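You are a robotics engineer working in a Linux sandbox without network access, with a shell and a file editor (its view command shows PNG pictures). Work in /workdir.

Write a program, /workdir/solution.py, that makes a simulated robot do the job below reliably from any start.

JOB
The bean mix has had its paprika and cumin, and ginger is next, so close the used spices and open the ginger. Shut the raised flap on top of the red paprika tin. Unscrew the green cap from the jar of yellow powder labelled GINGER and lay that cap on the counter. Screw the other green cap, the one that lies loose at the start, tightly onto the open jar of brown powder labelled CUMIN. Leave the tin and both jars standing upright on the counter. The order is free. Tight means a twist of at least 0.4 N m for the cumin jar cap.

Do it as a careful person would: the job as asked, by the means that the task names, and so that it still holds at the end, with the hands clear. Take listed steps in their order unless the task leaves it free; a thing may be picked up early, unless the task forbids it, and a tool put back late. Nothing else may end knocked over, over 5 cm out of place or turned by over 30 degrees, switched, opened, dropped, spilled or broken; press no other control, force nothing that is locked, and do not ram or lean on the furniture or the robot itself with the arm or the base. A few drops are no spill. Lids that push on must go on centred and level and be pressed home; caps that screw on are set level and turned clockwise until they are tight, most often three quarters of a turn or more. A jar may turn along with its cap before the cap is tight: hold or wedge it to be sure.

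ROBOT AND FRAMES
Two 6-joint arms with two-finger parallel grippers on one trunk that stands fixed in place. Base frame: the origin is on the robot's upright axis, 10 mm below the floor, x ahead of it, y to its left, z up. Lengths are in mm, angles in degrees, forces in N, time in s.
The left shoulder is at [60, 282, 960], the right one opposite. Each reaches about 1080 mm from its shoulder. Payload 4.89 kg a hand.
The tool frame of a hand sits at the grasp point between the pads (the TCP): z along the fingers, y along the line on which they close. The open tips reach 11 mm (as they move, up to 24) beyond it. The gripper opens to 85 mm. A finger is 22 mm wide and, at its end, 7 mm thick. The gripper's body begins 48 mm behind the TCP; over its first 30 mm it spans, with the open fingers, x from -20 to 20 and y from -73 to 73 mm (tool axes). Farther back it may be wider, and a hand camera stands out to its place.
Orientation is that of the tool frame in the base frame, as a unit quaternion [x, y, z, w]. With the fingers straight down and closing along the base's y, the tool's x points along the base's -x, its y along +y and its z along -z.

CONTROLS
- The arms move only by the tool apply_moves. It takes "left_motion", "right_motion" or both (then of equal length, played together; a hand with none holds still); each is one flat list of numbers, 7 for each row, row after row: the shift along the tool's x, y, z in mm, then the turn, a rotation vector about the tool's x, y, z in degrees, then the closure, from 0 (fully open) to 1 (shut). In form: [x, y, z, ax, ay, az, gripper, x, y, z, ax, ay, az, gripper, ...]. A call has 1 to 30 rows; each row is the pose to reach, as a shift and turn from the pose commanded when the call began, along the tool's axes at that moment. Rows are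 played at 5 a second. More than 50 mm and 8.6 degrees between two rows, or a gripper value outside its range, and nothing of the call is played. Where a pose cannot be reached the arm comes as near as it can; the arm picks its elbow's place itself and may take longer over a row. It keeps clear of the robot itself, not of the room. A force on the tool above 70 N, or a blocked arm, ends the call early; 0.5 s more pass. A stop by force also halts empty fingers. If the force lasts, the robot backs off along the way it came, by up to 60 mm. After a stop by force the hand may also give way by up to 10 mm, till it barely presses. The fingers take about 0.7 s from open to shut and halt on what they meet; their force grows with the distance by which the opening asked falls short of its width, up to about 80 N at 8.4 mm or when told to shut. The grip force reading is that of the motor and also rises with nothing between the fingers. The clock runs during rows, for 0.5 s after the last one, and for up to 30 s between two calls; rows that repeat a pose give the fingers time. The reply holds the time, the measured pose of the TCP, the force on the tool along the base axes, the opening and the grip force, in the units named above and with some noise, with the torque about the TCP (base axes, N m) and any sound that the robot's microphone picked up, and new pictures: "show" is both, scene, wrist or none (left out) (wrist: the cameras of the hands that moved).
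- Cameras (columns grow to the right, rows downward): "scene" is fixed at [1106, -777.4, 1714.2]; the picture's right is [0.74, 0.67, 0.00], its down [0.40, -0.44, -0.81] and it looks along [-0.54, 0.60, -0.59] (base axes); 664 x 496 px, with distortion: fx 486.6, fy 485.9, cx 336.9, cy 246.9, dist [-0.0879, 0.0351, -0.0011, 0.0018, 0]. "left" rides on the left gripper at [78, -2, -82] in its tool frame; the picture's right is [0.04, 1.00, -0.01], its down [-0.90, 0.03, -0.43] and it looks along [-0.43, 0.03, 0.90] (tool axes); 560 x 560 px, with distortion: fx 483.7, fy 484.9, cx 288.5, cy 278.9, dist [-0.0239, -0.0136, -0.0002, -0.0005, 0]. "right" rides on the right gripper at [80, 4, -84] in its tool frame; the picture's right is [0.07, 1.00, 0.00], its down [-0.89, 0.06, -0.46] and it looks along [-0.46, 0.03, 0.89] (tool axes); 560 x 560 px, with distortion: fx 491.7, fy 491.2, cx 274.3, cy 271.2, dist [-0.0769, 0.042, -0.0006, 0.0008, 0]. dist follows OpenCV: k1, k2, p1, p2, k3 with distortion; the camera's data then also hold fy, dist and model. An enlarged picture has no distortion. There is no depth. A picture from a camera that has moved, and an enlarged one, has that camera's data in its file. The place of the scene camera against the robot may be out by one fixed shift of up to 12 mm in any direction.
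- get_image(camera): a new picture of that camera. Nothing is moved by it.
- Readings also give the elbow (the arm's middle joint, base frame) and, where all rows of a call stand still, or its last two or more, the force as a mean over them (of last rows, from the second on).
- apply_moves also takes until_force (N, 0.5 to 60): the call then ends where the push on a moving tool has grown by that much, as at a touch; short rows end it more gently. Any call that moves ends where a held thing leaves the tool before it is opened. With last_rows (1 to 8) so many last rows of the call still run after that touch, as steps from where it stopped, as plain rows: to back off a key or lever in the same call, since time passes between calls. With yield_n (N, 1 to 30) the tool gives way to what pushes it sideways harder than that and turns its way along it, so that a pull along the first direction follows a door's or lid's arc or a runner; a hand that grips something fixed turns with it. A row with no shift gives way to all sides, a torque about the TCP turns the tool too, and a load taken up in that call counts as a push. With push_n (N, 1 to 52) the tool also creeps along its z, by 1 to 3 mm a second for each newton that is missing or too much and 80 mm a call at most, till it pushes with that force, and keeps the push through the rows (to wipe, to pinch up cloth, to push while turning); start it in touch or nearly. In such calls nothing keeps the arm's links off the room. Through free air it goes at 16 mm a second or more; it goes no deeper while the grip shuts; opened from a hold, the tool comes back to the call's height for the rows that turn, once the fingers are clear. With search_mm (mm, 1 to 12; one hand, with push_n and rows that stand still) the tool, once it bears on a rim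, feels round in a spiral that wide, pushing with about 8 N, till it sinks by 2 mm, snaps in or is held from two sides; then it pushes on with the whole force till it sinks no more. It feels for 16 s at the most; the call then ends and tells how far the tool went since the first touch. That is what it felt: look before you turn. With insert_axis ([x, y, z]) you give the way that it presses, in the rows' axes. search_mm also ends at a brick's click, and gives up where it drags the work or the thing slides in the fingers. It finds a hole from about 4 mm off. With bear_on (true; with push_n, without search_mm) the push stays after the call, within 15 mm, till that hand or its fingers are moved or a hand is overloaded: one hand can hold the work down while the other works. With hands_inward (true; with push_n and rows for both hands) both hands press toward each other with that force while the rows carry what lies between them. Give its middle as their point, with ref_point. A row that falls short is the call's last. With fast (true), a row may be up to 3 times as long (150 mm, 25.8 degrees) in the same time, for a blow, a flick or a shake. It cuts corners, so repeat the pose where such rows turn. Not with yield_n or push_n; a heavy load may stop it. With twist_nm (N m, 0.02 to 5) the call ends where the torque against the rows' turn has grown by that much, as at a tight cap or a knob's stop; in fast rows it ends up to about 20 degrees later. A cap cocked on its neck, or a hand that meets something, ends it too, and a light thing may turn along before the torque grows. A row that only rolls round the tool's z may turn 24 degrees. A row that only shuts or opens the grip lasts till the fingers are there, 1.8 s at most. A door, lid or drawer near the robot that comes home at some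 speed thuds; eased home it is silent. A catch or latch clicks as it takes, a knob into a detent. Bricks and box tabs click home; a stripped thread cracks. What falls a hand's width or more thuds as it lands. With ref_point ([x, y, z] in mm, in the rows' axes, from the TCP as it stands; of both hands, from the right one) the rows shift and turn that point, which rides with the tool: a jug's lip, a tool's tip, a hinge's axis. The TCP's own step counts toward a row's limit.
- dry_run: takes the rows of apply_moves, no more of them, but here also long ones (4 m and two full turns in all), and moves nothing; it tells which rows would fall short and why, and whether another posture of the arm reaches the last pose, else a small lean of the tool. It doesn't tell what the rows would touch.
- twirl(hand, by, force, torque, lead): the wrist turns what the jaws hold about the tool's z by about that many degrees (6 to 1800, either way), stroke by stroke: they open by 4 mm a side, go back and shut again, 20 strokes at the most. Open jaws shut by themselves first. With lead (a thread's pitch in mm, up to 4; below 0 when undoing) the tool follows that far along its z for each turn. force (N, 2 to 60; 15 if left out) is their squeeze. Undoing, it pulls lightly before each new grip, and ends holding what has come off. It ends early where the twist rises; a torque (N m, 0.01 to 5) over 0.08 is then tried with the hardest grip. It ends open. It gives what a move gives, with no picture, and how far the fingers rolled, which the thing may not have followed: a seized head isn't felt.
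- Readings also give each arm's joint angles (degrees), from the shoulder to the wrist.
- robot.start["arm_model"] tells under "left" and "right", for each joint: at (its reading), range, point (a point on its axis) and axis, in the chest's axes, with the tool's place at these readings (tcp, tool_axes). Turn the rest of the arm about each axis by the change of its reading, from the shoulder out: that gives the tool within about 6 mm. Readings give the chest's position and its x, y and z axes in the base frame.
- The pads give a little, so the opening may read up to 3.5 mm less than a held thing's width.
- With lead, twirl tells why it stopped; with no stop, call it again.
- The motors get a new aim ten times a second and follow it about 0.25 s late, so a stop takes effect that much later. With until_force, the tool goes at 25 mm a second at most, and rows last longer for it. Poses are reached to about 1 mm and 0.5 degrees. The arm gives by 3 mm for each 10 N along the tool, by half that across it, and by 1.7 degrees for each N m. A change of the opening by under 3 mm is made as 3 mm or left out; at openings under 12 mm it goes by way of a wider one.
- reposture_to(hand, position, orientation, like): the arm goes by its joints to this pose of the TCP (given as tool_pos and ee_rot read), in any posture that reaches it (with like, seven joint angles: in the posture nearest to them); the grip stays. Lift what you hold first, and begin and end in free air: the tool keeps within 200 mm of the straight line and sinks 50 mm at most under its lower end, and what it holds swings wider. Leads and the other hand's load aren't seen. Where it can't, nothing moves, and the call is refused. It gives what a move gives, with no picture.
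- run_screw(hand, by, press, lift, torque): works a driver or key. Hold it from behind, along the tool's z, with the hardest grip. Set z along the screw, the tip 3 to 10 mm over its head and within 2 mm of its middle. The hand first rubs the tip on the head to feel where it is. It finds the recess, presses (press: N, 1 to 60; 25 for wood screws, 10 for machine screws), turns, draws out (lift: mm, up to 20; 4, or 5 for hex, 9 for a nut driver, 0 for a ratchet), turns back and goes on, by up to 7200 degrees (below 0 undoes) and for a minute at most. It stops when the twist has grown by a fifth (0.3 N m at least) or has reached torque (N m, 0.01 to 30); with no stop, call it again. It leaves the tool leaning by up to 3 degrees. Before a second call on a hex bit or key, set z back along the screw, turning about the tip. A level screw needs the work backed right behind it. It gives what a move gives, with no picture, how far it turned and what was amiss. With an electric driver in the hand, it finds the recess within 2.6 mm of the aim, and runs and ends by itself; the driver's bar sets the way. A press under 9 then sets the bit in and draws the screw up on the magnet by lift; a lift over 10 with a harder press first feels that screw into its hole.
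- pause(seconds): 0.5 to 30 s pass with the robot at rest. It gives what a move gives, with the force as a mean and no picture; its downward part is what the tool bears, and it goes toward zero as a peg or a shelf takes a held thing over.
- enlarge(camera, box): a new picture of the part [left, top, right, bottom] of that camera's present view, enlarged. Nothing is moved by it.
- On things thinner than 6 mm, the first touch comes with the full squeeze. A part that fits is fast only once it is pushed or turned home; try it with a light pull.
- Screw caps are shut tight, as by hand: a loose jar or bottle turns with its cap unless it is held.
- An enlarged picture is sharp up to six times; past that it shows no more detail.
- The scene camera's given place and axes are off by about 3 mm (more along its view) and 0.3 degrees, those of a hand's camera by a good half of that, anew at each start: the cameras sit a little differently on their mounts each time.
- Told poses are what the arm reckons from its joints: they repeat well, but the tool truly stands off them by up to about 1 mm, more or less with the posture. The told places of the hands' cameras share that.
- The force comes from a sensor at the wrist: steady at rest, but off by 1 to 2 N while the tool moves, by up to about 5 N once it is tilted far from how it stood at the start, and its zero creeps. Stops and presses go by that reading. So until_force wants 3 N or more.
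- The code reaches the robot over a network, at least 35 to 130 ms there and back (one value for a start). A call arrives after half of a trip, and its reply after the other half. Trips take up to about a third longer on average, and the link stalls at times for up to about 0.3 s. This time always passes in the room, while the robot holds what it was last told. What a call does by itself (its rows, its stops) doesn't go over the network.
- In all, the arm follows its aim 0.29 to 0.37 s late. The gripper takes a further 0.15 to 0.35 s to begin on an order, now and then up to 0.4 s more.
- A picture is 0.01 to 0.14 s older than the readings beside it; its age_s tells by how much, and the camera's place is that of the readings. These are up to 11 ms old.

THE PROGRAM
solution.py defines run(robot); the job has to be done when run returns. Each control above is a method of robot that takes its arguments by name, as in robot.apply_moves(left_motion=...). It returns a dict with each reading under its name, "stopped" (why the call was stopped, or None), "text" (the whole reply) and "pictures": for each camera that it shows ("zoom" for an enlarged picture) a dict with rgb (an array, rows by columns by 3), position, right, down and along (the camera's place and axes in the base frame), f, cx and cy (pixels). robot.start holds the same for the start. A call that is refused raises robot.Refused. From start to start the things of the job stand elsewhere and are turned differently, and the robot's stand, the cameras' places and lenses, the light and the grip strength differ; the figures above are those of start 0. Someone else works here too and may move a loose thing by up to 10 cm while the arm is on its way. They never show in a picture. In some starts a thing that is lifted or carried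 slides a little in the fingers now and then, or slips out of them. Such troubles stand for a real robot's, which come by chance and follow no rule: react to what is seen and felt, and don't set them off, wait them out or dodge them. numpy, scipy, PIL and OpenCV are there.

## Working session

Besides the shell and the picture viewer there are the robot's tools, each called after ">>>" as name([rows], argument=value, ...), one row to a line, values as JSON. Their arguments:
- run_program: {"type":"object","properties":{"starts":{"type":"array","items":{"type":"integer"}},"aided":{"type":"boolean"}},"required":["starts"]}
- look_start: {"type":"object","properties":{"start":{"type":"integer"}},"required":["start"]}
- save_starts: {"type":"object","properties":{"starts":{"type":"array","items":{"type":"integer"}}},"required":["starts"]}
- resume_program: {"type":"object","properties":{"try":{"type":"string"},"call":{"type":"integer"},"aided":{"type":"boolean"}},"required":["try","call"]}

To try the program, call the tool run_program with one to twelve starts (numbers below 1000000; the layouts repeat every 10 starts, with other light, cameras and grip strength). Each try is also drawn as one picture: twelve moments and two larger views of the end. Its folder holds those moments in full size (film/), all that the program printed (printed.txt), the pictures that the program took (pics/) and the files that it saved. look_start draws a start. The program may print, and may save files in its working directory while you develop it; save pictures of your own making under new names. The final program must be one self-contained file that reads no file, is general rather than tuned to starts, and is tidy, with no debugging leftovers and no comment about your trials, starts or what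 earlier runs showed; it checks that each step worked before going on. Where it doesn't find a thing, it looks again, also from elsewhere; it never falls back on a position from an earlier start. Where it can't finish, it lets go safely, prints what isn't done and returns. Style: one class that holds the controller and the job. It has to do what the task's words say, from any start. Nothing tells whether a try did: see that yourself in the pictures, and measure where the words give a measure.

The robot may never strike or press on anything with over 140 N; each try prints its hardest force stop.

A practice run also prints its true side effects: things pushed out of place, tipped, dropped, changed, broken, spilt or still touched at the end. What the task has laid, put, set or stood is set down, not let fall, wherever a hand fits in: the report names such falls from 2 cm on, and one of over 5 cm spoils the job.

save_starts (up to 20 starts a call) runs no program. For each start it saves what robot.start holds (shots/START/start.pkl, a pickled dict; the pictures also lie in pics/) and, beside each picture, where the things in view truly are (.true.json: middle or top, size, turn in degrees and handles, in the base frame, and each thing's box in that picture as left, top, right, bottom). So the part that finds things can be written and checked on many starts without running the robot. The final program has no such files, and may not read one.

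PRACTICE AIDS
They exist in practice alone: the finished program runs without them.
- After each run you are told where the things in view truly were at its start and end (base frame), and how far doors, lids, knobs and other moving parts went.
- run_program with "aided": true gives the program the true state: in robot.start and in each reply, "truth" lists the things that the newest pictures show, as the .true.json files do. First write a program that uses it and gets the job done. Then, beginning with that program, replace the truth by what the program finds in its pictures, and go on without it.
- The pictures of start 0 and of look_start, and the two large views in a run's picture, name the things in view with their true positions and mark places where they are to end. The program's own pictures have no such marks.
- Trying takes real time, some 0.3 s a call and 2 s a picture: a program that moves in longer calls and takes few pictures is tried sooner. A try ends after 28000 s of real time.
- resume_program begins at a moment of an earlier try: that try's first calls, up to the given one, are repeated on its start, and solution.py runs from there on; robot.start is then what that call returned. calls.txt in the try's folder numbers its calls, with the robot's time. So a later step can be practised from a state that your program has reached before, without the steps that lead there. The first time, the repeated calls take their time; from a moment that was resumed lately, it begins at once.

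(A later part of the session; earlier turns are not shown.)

```bash
cd /workdir && cat src/a_head.py src/b_ctl.py
```

```text
"""Shut the paprika tin, close the cumin jar and open the ginger jar.

The hand cameras map the counter from many sides. One hand then holds a jar from the side while
the other turns its cap from above; a thing that stands out of reach for that is moved first.
Lengths are in mm, angles in degrees, places in the base frame.
"""
import collections
import itertools

import cv2
import numpy as np
from scipy import ndimage
from scipy.spatial.transform import Rotation

HANDS = ("left", "right")
OTHER = {"left": "right", "right": "left"}
MIRROR = {"left": np.array([1.0, 1.0, 1.0]), "right": np.array([1.0, -1.0, 1.0])}
UP = np.array([0.0, 0.0, 1.0])
LEVEL = np.array([1.0, 1.0, 0.0])

# The left arm; the right one is its mirror image.
ARM_FOOT = np.array([60.0, 420.0, 960.0])
UPPER_ARM, FOREARM, WRIST_OFFSET, WRIST_DROP, TOOL_LENGTH = 425.0, 392.0, 134.2, 100.0, 242.1
JOINT_RANGE = np.array([[-120, 120], [-85, 105], [15, 158], [-60, 267], [-165, 165], [-168, 168]])
MOUNT_PLAY = np.array([1.7, 1.7, 2.5, 0.17, 0.17, 0.17])

# Joint angles of an arm at rest, with its wrist upright (1) and turned over (-1).
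REST = {1: np.array([-19.0, -16, 89, 82, 85, -28]), -1: np.array([-22.0, -16, 105, 15, -35, -10])}

# Poses from which the left hand looks the counter over: x, y, z, azimuth, pitch, roll.
SURVEY = (
    ((520, 110, 1380, -5, 73, 180), (520, 380, 1380, -12, 73, 180)),
    ((690, 540, 1265, -10, 88, 180), (690, 400, 1265, -10, 88, 180),
     (680, 240, 1265, 0, 88, 180), (660, 80, 1265, 0, 87, 180)),
    ((800, 90, 1265, -45, 59, 0), (830, 230, 1265, -40, 60, 0),
     (850, 370, 1265, -35, 62, 0), (850, 520, 1265, -30, 62, 0)),
)
SURVEY_OFFSETS = ((0, 0, 0), (-15, 25, 10), (-20, -25, 5))

# The mapped part of the counter: cell centres ahead, to the left and above its top.
CELL, LAYER = 4.0, 8.0
MAP_X = np.arange(560.0, 1240.0, CELL)
MAP_Y = np.arange(-680.0, 680.0, CELL)
MAP_H = np.arange(LAYER / 2, 420.0, LAYER)
MAP_XY = np.stack(np.meshgrid(MAP_X, MAP_Y, indexing="ij"), axis=-1)
TALLEST = 320.0

# Hue, chroma and lightness of materials against the counter: from where on, surely, surely, up to where.
COLOURS = {
    "green": ((92, 104, 135, 150), (0.08, 0.17, 8, 9), (-9, -8, -0.55, -0.25)),
    "yellow": ((56, 64, 84, 92), (0.14, 0.26, 8, 9), (-1.2, -0.8, 8, 9)),
    "brown": ((38, 46, 64, 72), (0.14, 0.26, 8, 9), (-9, -8, -0.4, -0.1)),
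    "red": ((5, 15, 38, 46), (0.2, 0.35, 8, 9), (-9, -8, 8, 9)),
    "cream": ((25, 42, 78, 92), (0.04, 0.075, 0.22, 0.3), (-0.75, -0.45, 8, 9)),
}

# What the tops of the things look like, in nominal sizes; the true ones are measured.
RING = np.array([[np.cos(a), np.sin(a), 0.0] for a in np.radians(np.arange(0, 360, 15))])
TIN_SIDE = [[34.5, 0, 0], [34.5, 8, 0], [31, 13.5, 0], [20, 18.5, 0], [12, 18.5, 0],
            [0, 18.5, 0], [-12, 18.5, 0], [-20, 18.5, 0], [-31, 13.5, 0], [-34.5, 8, 0]]
TIN_HOLES = [[x, y, 0] for x in (10, 22.3) for y in (-7.2, 0, 7.2)] + [[16.2, -3.6, 0], [16.2, 3.6, 0]]
LIDS = {
    "cap": {"colour": "green", "rim": 22.4 * RING, "depth": 15.5, "holes": np.zeros((0, 3))},
    "sifter": {"colour": "cream", "rim": 20 * RING, "depth": 1.5, "holes": np.vstack([[0, 0, 0], 10.7 * RING[::4]])},
    "tin": {"colour": "cream", "rim": np.vstack([TIN_SIDE, np.negative(TIN_SIDE)]), "depth": 7.0,
            "holes": np.array(TIN_HOLES)},
}
JAR_RADIUS, JAR_HEIGHT, CAP_HEIGHT, TIN_HEIGHT, FLAP_LENGTH = 23.0, 101.0, 15.5, 85.0, 29.0
CAP_SEATED, CAP_TIGHT = 6.3, 3.2  # a cap's top over the jar's: resting on the thread, and screwed home
CAP_GRIP = 10.6  # the TCP over the top of a cap that it turns
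THREAD_PITCH = 4.0
LEAST_TURN = 180.0  # a cap that binds sooner sits cocked
TIGHT = 0.65  # N m, with a margin over the 0.4 asked for

# Ways to hold a jar: the fingers' pitch, their height on it and how the wrist is turned.
SIDE_GRIP, STEEP_GRIP = (10.0, 50.0, -1), (50.0, 66.0, 1)
GRIP_AZIMUTHS = np.arange(-84.0, 85.0, 7.0)
JAR_STANDOFF, JAR_OPENING = 85.0, 70.0
CAP_STANDOFF, CAP_OPENING = 45.0, 62.0
LOOSE_OPENING = 57.0  # just clear of a jar or its cap
FLAP_STANDOFF = 55.0
FLAP_DOWN = 20.0  # under this angle the flap looks shut
FLAP_LEANING = 70.0  # from this angle on, a push from above folds the flap and leaves the tin in place
JAR_HOVER = 38.0  # the TCP over an open jar's top, where a held cap clears it
CARRY_HEIGHT = 13.0
LEAST_ROOM = 3.0
SPIN_ROOM = 165.0  # how far the arm that holds a jar keeps from its axis, for the other hand to turn there
SLANTS = (90, 75, 60, 45)  # pitches at which a loose cap can be fetched
TIPPING = np.linspace(45, 135, 5)  # pitches that a hand goes through to give a cap a quarter turn
MOST_TRIES = 7


# ---------------------------------------------------------------------------------- geometry

def unit(v):
    return v / np.maximum(np.linalg.norm(v, axis=-1, keepdims=True), 1e-9)


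def dot(a, b):
    return (a * b).sum(-1)


def heading(azimuth):
    a = np.radians(azimuth)
    return np.stack([np.cos(a), np.sin(a), np.zeros_like(a)], axis=-1)


def azimuth_of(v):
    return np.degrees(np.arctan2(v[..., 1], v[..., 0]))


def span(v):
    """Length of a vector as seen from above."""
    return np.hypot(v[..., 0], v[..., 1])


def tool_axes(azimuth, pitch, roll=0.0):
    """Tool frames with the fingers toward azimuth, pitched down; at roll 0 the camera is on top."""
    azimuth, pitch, roll = np.broadcast_arrays(azimuth, pitch, roll)
    p, r = np.radians(pitch)[..., None], np.radians(roll)[..., None]
    z = heading(azimuth) * np.cos(p) - UP * np.sin(p)
    top = heading(azimuth) * np.sin(p) + UP * np.cos(p)
    x = top * np.cos(r) + np.cross(z, top) * np.sin(r)
    return np.stack([x, np.cross(z, x), z], axis=-1)


def ramp(value, zero, one):
    return np.clip((value - zero) / (one - zero), 0.0, 1.0)


def combinations(*values):
    return np.array(list(itertools.product(*values)), float)


# ---------------------------------------------------------------------------------- the arms

def tip_length(opening):
    """How far the fingertips reach beyond the TCP."""
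    return np.interp(opening, [0, 20, 46, 62, 85], [23.8, 24.0, 21.6, 18.4, 11.0])


def lowest_tip(axes, opening):
    """How far the lowest corner of a fingertip lies under the TCP, with the fingers closing level."""
    return 11 * np.abs(axes[..., 2, 0]) - tip_length(opening) * axes[..., 2, 2]


def joints_for(hand, place, axes, wrist=1):
    """Joint angles for tool poses, with the wrist upright (1) or turned over (-1); NaN out of reach."""
    x, z = axes[..., 0] * MIRROR[hand], axes[..., 2] * MIRROR[hand]
    centre = place * MIRROR[hand] - TOOL_LENGTH * z - ARM_FOOT
    swing = np.radians(azimuth_of(centre)) + np.arcsin(WRIST_OFFSET / np.maximum(span(centre), WRIST_OFFSET))
    ahead = heading(np.degrees(swing))
    across = np.cross(UP, ahead)
    drop = wrist * unit(np.cross(z, across))
    knuckle = centre - WRIST_DROP * drop
    stretch = (dot(knuckle, knuckle) - UPPER_ARM ** 2 - FOREARM ** 2 - WRIST_OFFSET ** 2) / (2 * UPPER_ARM * FOREARM)
    elbow = np.arccos(np.clip(stretch, -1, 1))
    shoulder = (np.arctan2(dot(knuckle, ahead), knuckle[..., 2])
                - np.arctan2(FOREARM * np.sin(elbow), UPPER_ARM + FOREARM * np.cos(elbow)))
    bend = (shoulder + elbow + np.arctan2(drop[..., 2], dot(drop, ahead)) + 1.33) % (2 * np.pi) - 1.33
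    joints = np.degrees(np.stack([-swing, shoulder, elbow, bend, wrist * np.arccos(np.clip(-dot(z, across), -1, 1)),
                                  np.arctan2(dot(np.cross(drop, x), z), -dot(drop, x))], axis=-1))
    usable = ((joints > JOINT_RANGE[:, 0]) & (joints < JOINT_RANGE[:, 1])).all(-1) & (np.abs(joints[..., 4]) > 15)
    return np.where(usable[..., None], joints, np.nan)


def survey_joints(pose):
    """Joint angles for one of the survey's poses; the right arm takes its mirror image with the same."""
    return joints_for("left", pose[:3], tool_axes(*pose[3:]))


def arm_at(hand, joints):
    """The tool's place and axes at these joint angles, and points along the forearm and wrist."""
    swing, shoulder, elbow, bend, turn, roll = np.moveaxis(np.radians(joints)[..., None], -2, 0)
    ahead = heading(-np.degrees(swing[..., 0]))
    across = np.cross(UP, ahead)
    upper, fore, drop = (ahead * np.sin(a) + UP * np.cos(a)
                         for a in (shoulder, shoulder + elbow, shoulder + elbow - bend + np.pi / 2))
    z = np.cross(across, drop) * np.sin(turn) - across * np.cos(turn)
    x = np.cross(z, drop) * np.sin(roll) - drop * np.cos(roll)
    knuckle = ARM_FOOT + UPPER_ARM * upper + FOREARM * fore
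    centre = knuckle - WRIST_OFFSET * across + WRIST_DROP * drop
    links = ([knuckle - d * fore for d in (50, 110, 170, 230)] + [knuckle - d * across for d in (-12, 40, 90)]
             + [centre - d * drop for d in (55, 115)] + [centre + d * z for d in (-15, 40)])
    x, z = x * MIRROR[hand], z * MIRROR[hand]
    return (centre * MIRROR[hand] + TOOL_LENGTH * z, np.stack([x, np.cross(z, x), z], axis=-1),
            np.stack(links, axis=-2) * MIRROR[hand])


def arm_balls(hand, joints, opening, with_cap=False):
    """Centres and radii of balls that cover the fingers, hand, camera, wrist and forearm."""
    half, tip = opening / 2, tip_length(opening)
    finger = [[x, half + 6, tip - d, 7.5] for x in (-5, 5) for d in (6, 18, 30)]
    finger += [[0, half + 12, tip - 44, 15], [0, 36 + half / 2, -42, 16], [0, 50, -66, 17], [0, 28, -82, 22]]
    body = [[0, 0, -68, 22], [-40, 0, -100, 20], [0, 0, -125, 39], [0, 0, -160, 41]]
    camera = [[80, 0, -96, 20], [52, 0, -108, 18]]
    if with_cap:
        body += [[x, 0, 16, 10] for x in (-15, 0, 15)]
    balls = np.vstack([finger, np.multiply(finger, [1, -1, 1, 1]), body, camera])
    place, axes, links = arm_at(hand, joints)
    centres = place[..., None, :] + balls[:, :3] @ np.swapaxes(axes, -1, -2)
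    return np.concatenate([centres, links], axis=-2), np.append(balls[:, 3], np.full(links.shape[-2], 45.0))


def spaced(hand, route, step, count=None):
    """Joint angles along a route, so close that the tool goes at most a step and a row's turn between them."""
    dense = np.vstack([np.linspace(a, b, 25) for a, b in zip(route, route[1:])])
    places, axes, _ = arm_at(hand, dense)
    turns = np.degrees(np.linalg.norm(np.diff(axes, axis=0), axis=(1, 2)) / np.sqrt(2))
    rows = np.max([np.linalg.norm(np.diff(places, axis=0), axis=1) / step, turns / 7,
                   np.abs(np.diff(dense, axis=0)).max(1) / 9], axis=0)
    progress = np.append(0, np.cumsum(rows))
    marks = np.linspace(0, progress[-1], (count or int(progress[-1]) + 1) + 1)
    return np.column_stack([np.interp(marks, progress, angles) for angles in dense.T])


def asides(hand, joints, sideways):
    """The given joint angles, and others that take the tool back, up and that far sideways from there."""
    place, axes, _ = arm_at(hand, joints)
    back = unit((ARM_FOOT * MIRROR[hand] - place) * LEVEL)
    offsets = combinations((0, 40, 120, 260), (0, 50, 100, 160, 240), sideways)[1:] @ [back, UP, np.cross(UP, back)]
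    shifted = joints_for(hand, place + offsets, axes, np.sign(joints[4]))
    raised = joints - np.outer((4, 8, 13), [0, 1, 0, 0, 0, 0])  # from the shoulder, as a stretched arm still can
    return [joints, *shifted[np.isfinite(shifted[:, 0])], *raised]


def jar_grip_pose(feet, azimuth, grip):
    """The tool's place and axes when it holds a jar that stands at the feet."""
    axes = tool_axes(azimuth, grip[0])
    return feet + grip[1] * UP - 7 * axes[..., 2], axes


def cap_grip_pose(feet, azimuth, pitch):
    """The tool's place and axes when it holds a cap that lies at the feet."""
    axes = tool_axes(azimuth, pitch)
    return feet - CAP_GRIP * axes[..., 2] * LEVEL + (3 + lowest_tip(axes, 2 * JAR_RADIUS))[..., None] * UP, axes


def on_flap(tin, angles, length=FLAP_LENGTH):
    """Where the middle of the tin's flap is, so far from its hinge, when it stands at these angles."""
    sift, a = heading(tin["yaw"]), np.radians(angles)[..., None]
    return tin["top"] + (4 + length * np.cos(a)) * sift + (2 + length * np.sin(a)) * UP


def swung(tin, angles):
    """The rotations about the flap's hinge that take it from upright to these angles."""
    turns = np.multiply.outer(90 - np.ravel(angles), heading(tin["yaw"] + 90))
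    return Rotation.from_rotvec(turns, degrees=True).as_matrix().reshape(np.shape(angles) + (3, 3))


def toll(room):
    """What it costs to get this near to things, in mm of way."""
    return np.where(room > LEAST_ROOM, 400 * np.exp((LEAST_ROOM - np.maximum(room, 0)) / 7), np.inf)


def cheapest_path(first, passing, last):
    """Cost and cells of the cheapest way through a grid, given what it costs to begin, pass and end in each cell."""
    moves = combinations(*[(-1, 0, 1)] * 3).astype(int)
    lengths = 10 * np.linalg.norm(moves, axis=1)
    cost, before = first, None
    while not np.array_equal(cost, before):
        near = ndimage.grey_erosion(cost, structure=-lengths.reshape(3, 3, 3), mode="constant", cval=np.inf)
        cost, before = np.minimum(cost, near + passing), cost
    path = [np.unravel_index((cost + last).argmin(), cost.shape)]
    total, padded = (cost + last).min(), np.pad(cost, 1, constant_values=np.inf)
    while np.isfinite(total) and cost[path[0]] < first[path[0]]:
        cells = path[0] + moves[lengths > 0]
        path.insert(0, tuple(cells[(padded[tuple(cells.T + 1)] + lengths[lengths > 0]).argmin()]))
    return total, np.array(path)


# ---------------------------------------------------------------------------------- pictures

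def as_float(image):
    return image.astype(np.float32, copy=False)


def blur(image, sigma):
    return cv2.GaussianBlur(as_float(image), (0, 0), sigma)


def disc(radius):
    return cv2.getStructuringElement(cv2.MORPH_ELLIPSE, (2 * int(radius) + 1,) * 2)


def grown(mask, radius):
    return cv2.dilate(mask.astype(np.uint8), disc(radius)) > 0


def shrunk(mask, radius):
    return ~grown(~mask, radius)


def distance_to(mask):
    return cv2.distanceTransform((~mask).astype(np.uint8), cv2.DIST_L2, cv2.DIST_MASK_PRECISE)


def bridged(mask, reach):
    """The mask with gaps narrower than twice the reach closed and its hollows filled."""
    wide = ndimage.binary_fill_holes(distance_to(np.pad(mask, reach + 1)) <= reach)
    return mask | (distance_to(~wide) > reach)[reach + 1:-reach - 1, reach + 1:-reach - 1]


def gaps_over(heights):
    """For all space over the map, how far it is from columns of these heights."""
    gaps = np.full(heights.shape + MAP_H.shape, np.inf, np.float32)
    for k, h in enumerate(MAP_H[MAP_H <= heights.max()]):
        beside = CELL * distance_to(heights >= h)[..., None]
        gaps[..., k:] = np.minimum(gaps[..., k:], np.hypot(beside, as_float(MAP_H[k:] - h)))
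    return gaps


def by_steepness(views):
    """The views that look straight down, and the slanted ones."""
    return [v for v in views if v["axes"][2, 2] < -0.97], [v for v in views if v["axes"][2, 2] >= -0.97]


def project(view, points):
    q = (points - view["eye"]) @ (view["K"] @ view["axes"]).T
    return np.clip(q[..., :2] / np.maximum(q[..., 2:], 1e-3), -9999, 9999)


def hull(view, pixels):
    """The mask of the convex hull of these pixels of a view."""
    return cv2.fillConvexPoly(np.zeros(view["seen"].shape, np.uint8), cv2.convexHull(pixels.astype(np.int32)), 1) > 0


def sample(image, pixels):
    """Values of a picture at pixel places of any shape; zero outside it."""
    flat = np.clip(pixels.reshape(-1, 2), -9, 9999).astype(np.float32)
    grid = np.pad(flat, ((0, 512 - len(flat) % 512), (0, 0))).reshape(-1, 512, 2)
    values = cv2.remap(as_float(image), grid, None, cv2.INTER_LINEAR).reshape((-1,) + image.shape[2:])
    return values[:len(flat)].reshape(pixels.shape[:-1] + image.shape[2:])


def from_above(view, image, z):
    """A picture drawn onto the map, as if all it shows lay at height z."""
    cells = np.array([[0, CELL, MAP_X[0]], [CELL, 0, MAP_Y[0]], [0, 0, z]])
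    cells[:, 2] -= view["eye"]
    return cv2.warpPerspective(as_float(image), view["K"] @ view["axes"] @ cells, (len(MAP_Y), len(MAP_X)),
                               flags=cv2.INTER_LINEAR | cv2.WARP_INVERSE_MAP)


def ring_mean(chart, radius):
    """For each cell of the map, the mean over a circle round it."""
    return np.mean([ndimage.shift(chart, radius * way[:2] / CELL, order=1) for way in RING[::2]], axis=0)


def ground_points(view, z):
    """Where each pixel's ray meets the level z."""
    rows, cols = np.indices(view["seen"].shape, np.float32)
    rays = np.dstack([cols, rows, np.ones_like(rows)]) @ np.linalg.inv(view["K"] @ view["axes"]).T.astype(np.float32)
    return view["eye"].astype(np.float32) + rays * (float(z - view["eye"][2]) / np.minimum(rays[..., 2:], -1e-3))


def colour_share(view, colour):
    """How much each pixel looks like a material, from its tone against the counter's."""
    light, redness, warmth = np.moveaxis(as_float(view["tone"]), -1, 0)
    share = as_float(view["seen"])
    for value, corners in zip((np.degrees(np.arctan2(warmth, redness)), np.hypot(redness, warmth), light),
                              COLOURS[colour]):
        share = share * ramp(value, corners[0], corners[1]) * ramp(value, corners[3], corners[2])
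    return share


def close_up(view, point, colour):
    """The part of a view round a lid at that point, with the lid's colour and its small dark spots marked."""
    scale = view["K"][0, 0] / np.linalg.norm(point - view["eye"])
    (left, top), (right, bottom) = (project(view, point) + [[-90 * scale], [90 * scale]]).clip(0).astype(int)
    part = {**view, **{key: as_float(view[key][top:bottom, left:right]) for key in ("seen", "tone")},
            "K": view["K"] - [[0, 0, left], [0, 0, top], [0, 0, 0]]}
    dents = cv2.morphologyEx(part["tone"][..., 0], cv2.MORPH_BLACKHAT, disc(3 * scale + 1))
    dents = blur(dents / (dents + 0.3), 0.7 * scale)
    return {**part, "colour": colour_share(part, colour), "spots": (dents - blur(dents, 3 * scale)) * part["seen"]}


def showing(views, point):
    """The views in which a good part of a lid at that point is in sight."""
    return [v for v in views if sample(v["seen"], project(v, point + JAR_RADIUS * RING)).mean() > 0.35]


def lid_evidence(lid, view, poses):
    """For a lid at poses (x, y, z, yaw, scale): how well its colour, rim and holes show, and how much is in sight."""
    along = heading(poses[:, 3])
    frames = np.stack([along, np.cross(UP, along), np.broadcast_to(UP, along.shape)], 1) * poses[:, 4, None, None]
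    centres = poses[:, None, :3]
    outward = unit(np.cross(np.roll(lid["rim"], -1, 0) - np.roll(lid["rim"], 1, 0), UP)) @ frames
    rim = centres + lid["rim"] @ frames
    rim[..., 2] -= lid["depth"] * poses[:, 4:] * (dot(view["eye"] - rim, outward) > 0)
    on_rim = project(view, rim)
    step = project(view, rim + outward) - on_rim
    seen = sample(view["seen"], on_rim)
    inside = (sample(view["colour"], on_rim - 3 * step) + sample(view["colour"], on_rim - 7 * step)) / 2
    outside = sample(view["colour"], on_rim + 5 * step)
    jump = (sample(view["tone"], on_rim + 0.9 * step) - sample(view["tone"], on_rim - 0.9 * step)) * [0.5, 1.5, 1.5]
    jump = np.sqrt(dot(jump, jump))
    holes = sample(view["spots"], project(view, centres + lid["holes"] @ frames)).sum(-1) / max(len(lid["holes"]), 1)
    return np.stack([(seen * inside * (1 - 0.5 * outside)).mean(-1), (seen * inside * jump / (jump + 0.2)).mean(-1),
                     holes, seen.mean(-1)], axis=-1)


def fit_lid(kind, views, pose, spread):
    """The pose near the given one at which a lid best explains the views, and its evidence there."""
    views = [close_up(view, pose[:3], LIDS[kind]["colour"]) for view in showing(views, pose[:3])]
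    chance = np.random.default_rng(0)
    spread, best = np.array(spread, float), pose[None]
    for narrowing in 0.55 ** np.arange(9):
        poses = best[chance.integers(len(best), size=1500)] + chance.normal(size=(1500, 5)) * spread * narrowing
        poses[::2, 3] += 180 * (spread[3] >= 90)
        poses = np.vstack([best, poses])
        totals = sum((lid_evidence(LIDS[kind], view, poses) for view in views), np.zeros((len(poses), 4)))
        evidence = totals[:, :3] / np.maximum(totals[:, 3:], 0.7 * len(views) + 1e-3)
        strain = (((poses - pose) / np.maximum(spread, 1e-6))[:, [0, 1, 2, 4]] ** 2).sum(-1)
        ranks = np.argsort(0.004 * strain - evidence @ [0.5, 1.0, 1.0])
        best = poses[ranks[:25]]
    return best[0], evidence[ranks[0]]


def find_flap(tin, views):
    """How clearly a raised flap's end stands out in the views, and at which angle."""
    angles = np.arange(0.0, 131, 2)
    across = np.outer((-11, -5, 5, 11), heading(tin["yaw"] + 90))
    points = np.hstack([on_flap(tin, angles, length)[:, None] + across for length in (22, 25, 28)])
    shown = sum(sample(colour_share(view, "cream"), project(view, points)).mean(-1) for view in views)
    seen = sum(sample(view["seen"], project(view, points)).mean(-1) for view in views)
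    narrow, wide = (ndimage.gaussian_filter1d(shown / (seen + 0.01), sigma, mode="nearest") for sigma in (1.5, 6))
    return max((clarity, angle) for clarity, angle in zip(narrow - wide, angles) if FLAP_DOWN < angle < 110)


def upturned(cap, views):
    """Whether a cap lies open side up: a dark ring then parts its rim from its floor."""
    rings = cap["top"] + cap["scale"] * np.multiply.outer((6, 16, 20.5), RING)
    darkness = [sample(view["tone"][..., 0], project(view, rings)).mean(-1) @ [1, -2, 1]
                for view in views if sample(view["seen"], project(view, rings)).all()]
    return bool(darkness) and np.median(darkness) > 0.35


class SpiceJob:
    """The controller and the job. A step that goes wrong raises RuntimeError and is begun anew."""

    def __init__(self, robot):
        self.robot = robot
        self.now = robot.start
        self.heard = ""
        self.closure = {hand: 0.0 for hand in HANDS}
        self.lifted = {}  # hand: the name of the thing that it bears
        self.way_out = {}  # hand: how far it has to back off to be clear of its work
        self.mount = {hand: np.zeros(6) for hand in HANDS}
        self.cast = {}
        self.counter, self.edge = 900.0, (780.0, 0.0)  # only where the search for them begins
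        self.things = {}
        self.gaps = np.zeros((1, 1, 1))  # no space counts as free before it is seen
        self.flap_pressed = self.cumin_tight = False

    # ------------------------------------------------------------------------------ moving

    def call(self, control, **arguments):
        """Use one of the robot's controls; gives the reason why it stopped early, if it did."""
        self.now = getattr(self.robot, control)(**arguments)
        self.heard += " ".join(line for line in self.now["text"].splitlines() if line.startswith("heard"))
        return self.now["stopped"]

    def pose(self, hand):
        return np.array(self.now[hand + "_tool_pos"], float), Rotation.from_quat(self.now[hand + "_ee_rot"]).as_matrix()

    def joints(self, hand):
        return np.delete(np.array(self.now[hand + "_joint angles"], float), 2)

    def pitch(self, hand):
        """How far the fingers point down, as in tool_axes at roll 0."""
        rise = self.pose(hand)[1][2]
        return np.degrees(np.arctan2(-rise[2], rise[0]))

    def width(self, hand):
        return self.now[hand + "_grip_width"]

    def twist(self, hand):
        """The torque on a tool about the upright."""
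        return self.now[hand + "_torque"][2]

    def grips(self, hand):
        """Whether the fingers are shut on something as wide as a jar or its cap."""
        return self.closure[hand] == 1 and abs(self.width(hand) - 2 * JAR_RADIUS) < 6

    def play(self, rows, **options):
        """Play rows of shifts and turns, for each hand along its own axes."""
        motions = {hand + "_motion": np.column_stack([part, np.full(len(part), self.closure[hand])]).ravel().tolist()
                   for hand, part in rows.items()}
        return self.call("apply_moves", **motions, **options)

    def follow(self, paths, **options):
        """Lead hands through places and axes, one of each a row; gives the reason for an early stop."""
        for first in range(0, max(len(places) for places, _ in paths.values()), 24):
            rows = {}
            for hand, (places, axes) in paths.items():
                origin, frame = self.pose(hand)
                turns = Rotation.from_matrix(frame.T @ axes[first:first + 24]).as_rotvec(degrees=True)
                rows[hand] = np.hstack([(places[first:first + 24] - origin) @ frame, turns])
            stopped = self.play(rows, **options)
            if stopped:
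                return stopped
        return None

    def swing(self, routes, step=40.0):
        """Move arms through free air by way of the given joint angles."""
        routes = {hand: [self.joints(hand), *route] for hand, route in routes.items()}
        count = max(len(spaced(hand, route, step)) for hand, route in routes.items())
        stopped = self.follow({hand: arm_at(hand, spaced(hand, route, step, count)[1:])[:2]
                               for hand, route in routes.items()})
        missed = max(np.linalg.norm(self.pose(hand)[0] - arm_at(hand, route[-1])[0]) for hand, route in routes.items())
        if stopped or missed > 8:
            raise RuntimeError(stopped or "an arm fell short")

    def glide(self, hand, place, axes=None, step=8.0, **options):
        """Move a hand along a straight line; the axes, if given, differ little from its present ones."""
        origin, frame = self.pose(hand)
        count = int(np.linalg.norm(place - origin) / step) + 1
        path = np.linspace(origin, place, count + 1)[1:], np.tile(frame if axes is None else axes, (count, 1, 1))
        return self.follow({hand: path}, **options)

    def reach_in(self, hand, place, axes):
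        """Move the open fingers round a thing, ready to stop at a touch."""
        self.way_out[hand] = np.linalg.norm(place - self.pose(hand)[0])
        if self.glide(hand, place, axes, step=5.0, until_force=10):
            raise RuntimeError("the fingers met something")

    def touch_down(self, hand, depth, force=4.0):
        """Sink slowly, by that depth at most, until the tool bears on something; tells whether it does."""
        down = np.append(-UP @ self.pose(hand)[1], np.zeros(3))
        rows = np.outer(np.linspace(0, depth, min(int(depth / 1.2), 30) + 1)[1:], down)
        return bool(self.play({hand: rows}, until_force=force))

    def jaws(self, hand, opening):
        self.closure[hand] = 1 - opening / 85
        self.play({hand: np.zeros((2, 6))})

    def grasp(self, hand):
        """Shut the fingers on a jar or a cap, gently until they touch it."""
        if self.width(hand) > 2 * JAR_RADIUS + 14:
            self.jaws(hand, 2 * JAR_RADIUS + 5)
        self.jaws(hand, 0)
        if not self.grips(hand):
            raise RuntimeError("the fingers did not get hold")

    def spin(self, hand):
        """How far the hand is rolled clockwise from the middle of its range."""
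        return -MIRROR[hand][1] * self.joints(hand)[5]

    def roll(self, hand, by, step=20.0, lead=0.0, **options):
        """Roll a hand clockwise, following a thread of that lead; gives the reason for an early stop."""
        count, goal = int(abs(by) / step) + 1, self.spin(hand) + by
        for first in range(0, count, 30):
            angles = np.arange(1, min(30, count - first) + 1) * by / count
            stopped = self.play({hand: np.outer(angles, [0, 0, lead / 360, 0, 0, 1])}, **options)
            if stopped:
                return stopped
        if abs(self.spin(hand) - goal) > 6:
            raise RuntimeError("the hand has no room to turn")
        return None

    def travel(self, hand, goal):
        """Bring an arm to these joint angles, round all that is in the way."""
        wrist = int(np.sign(goal[4]))
        if self.joints(hand)[4] * wrist < 0:
            self.travel(hand, REST[-wrist])
            place, axes, _ = arm_at(hand, REST[wrist])
            self.call("reposture_to", hand=hand, position=place.tolist(), like=np.insert(REST[wrist], 2, 0).tolist(),
                      orientation=Rotation.from_matrix(axes).as_quat().tolist())
            if self.joints(hand)[4] * wrist < 0:
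                raise RuntimeError("the wrist did not turn over")
        self.swing({hand: self.route(hand, goal)}, step=18.0 if hand in self.lifted else 30.0)
```

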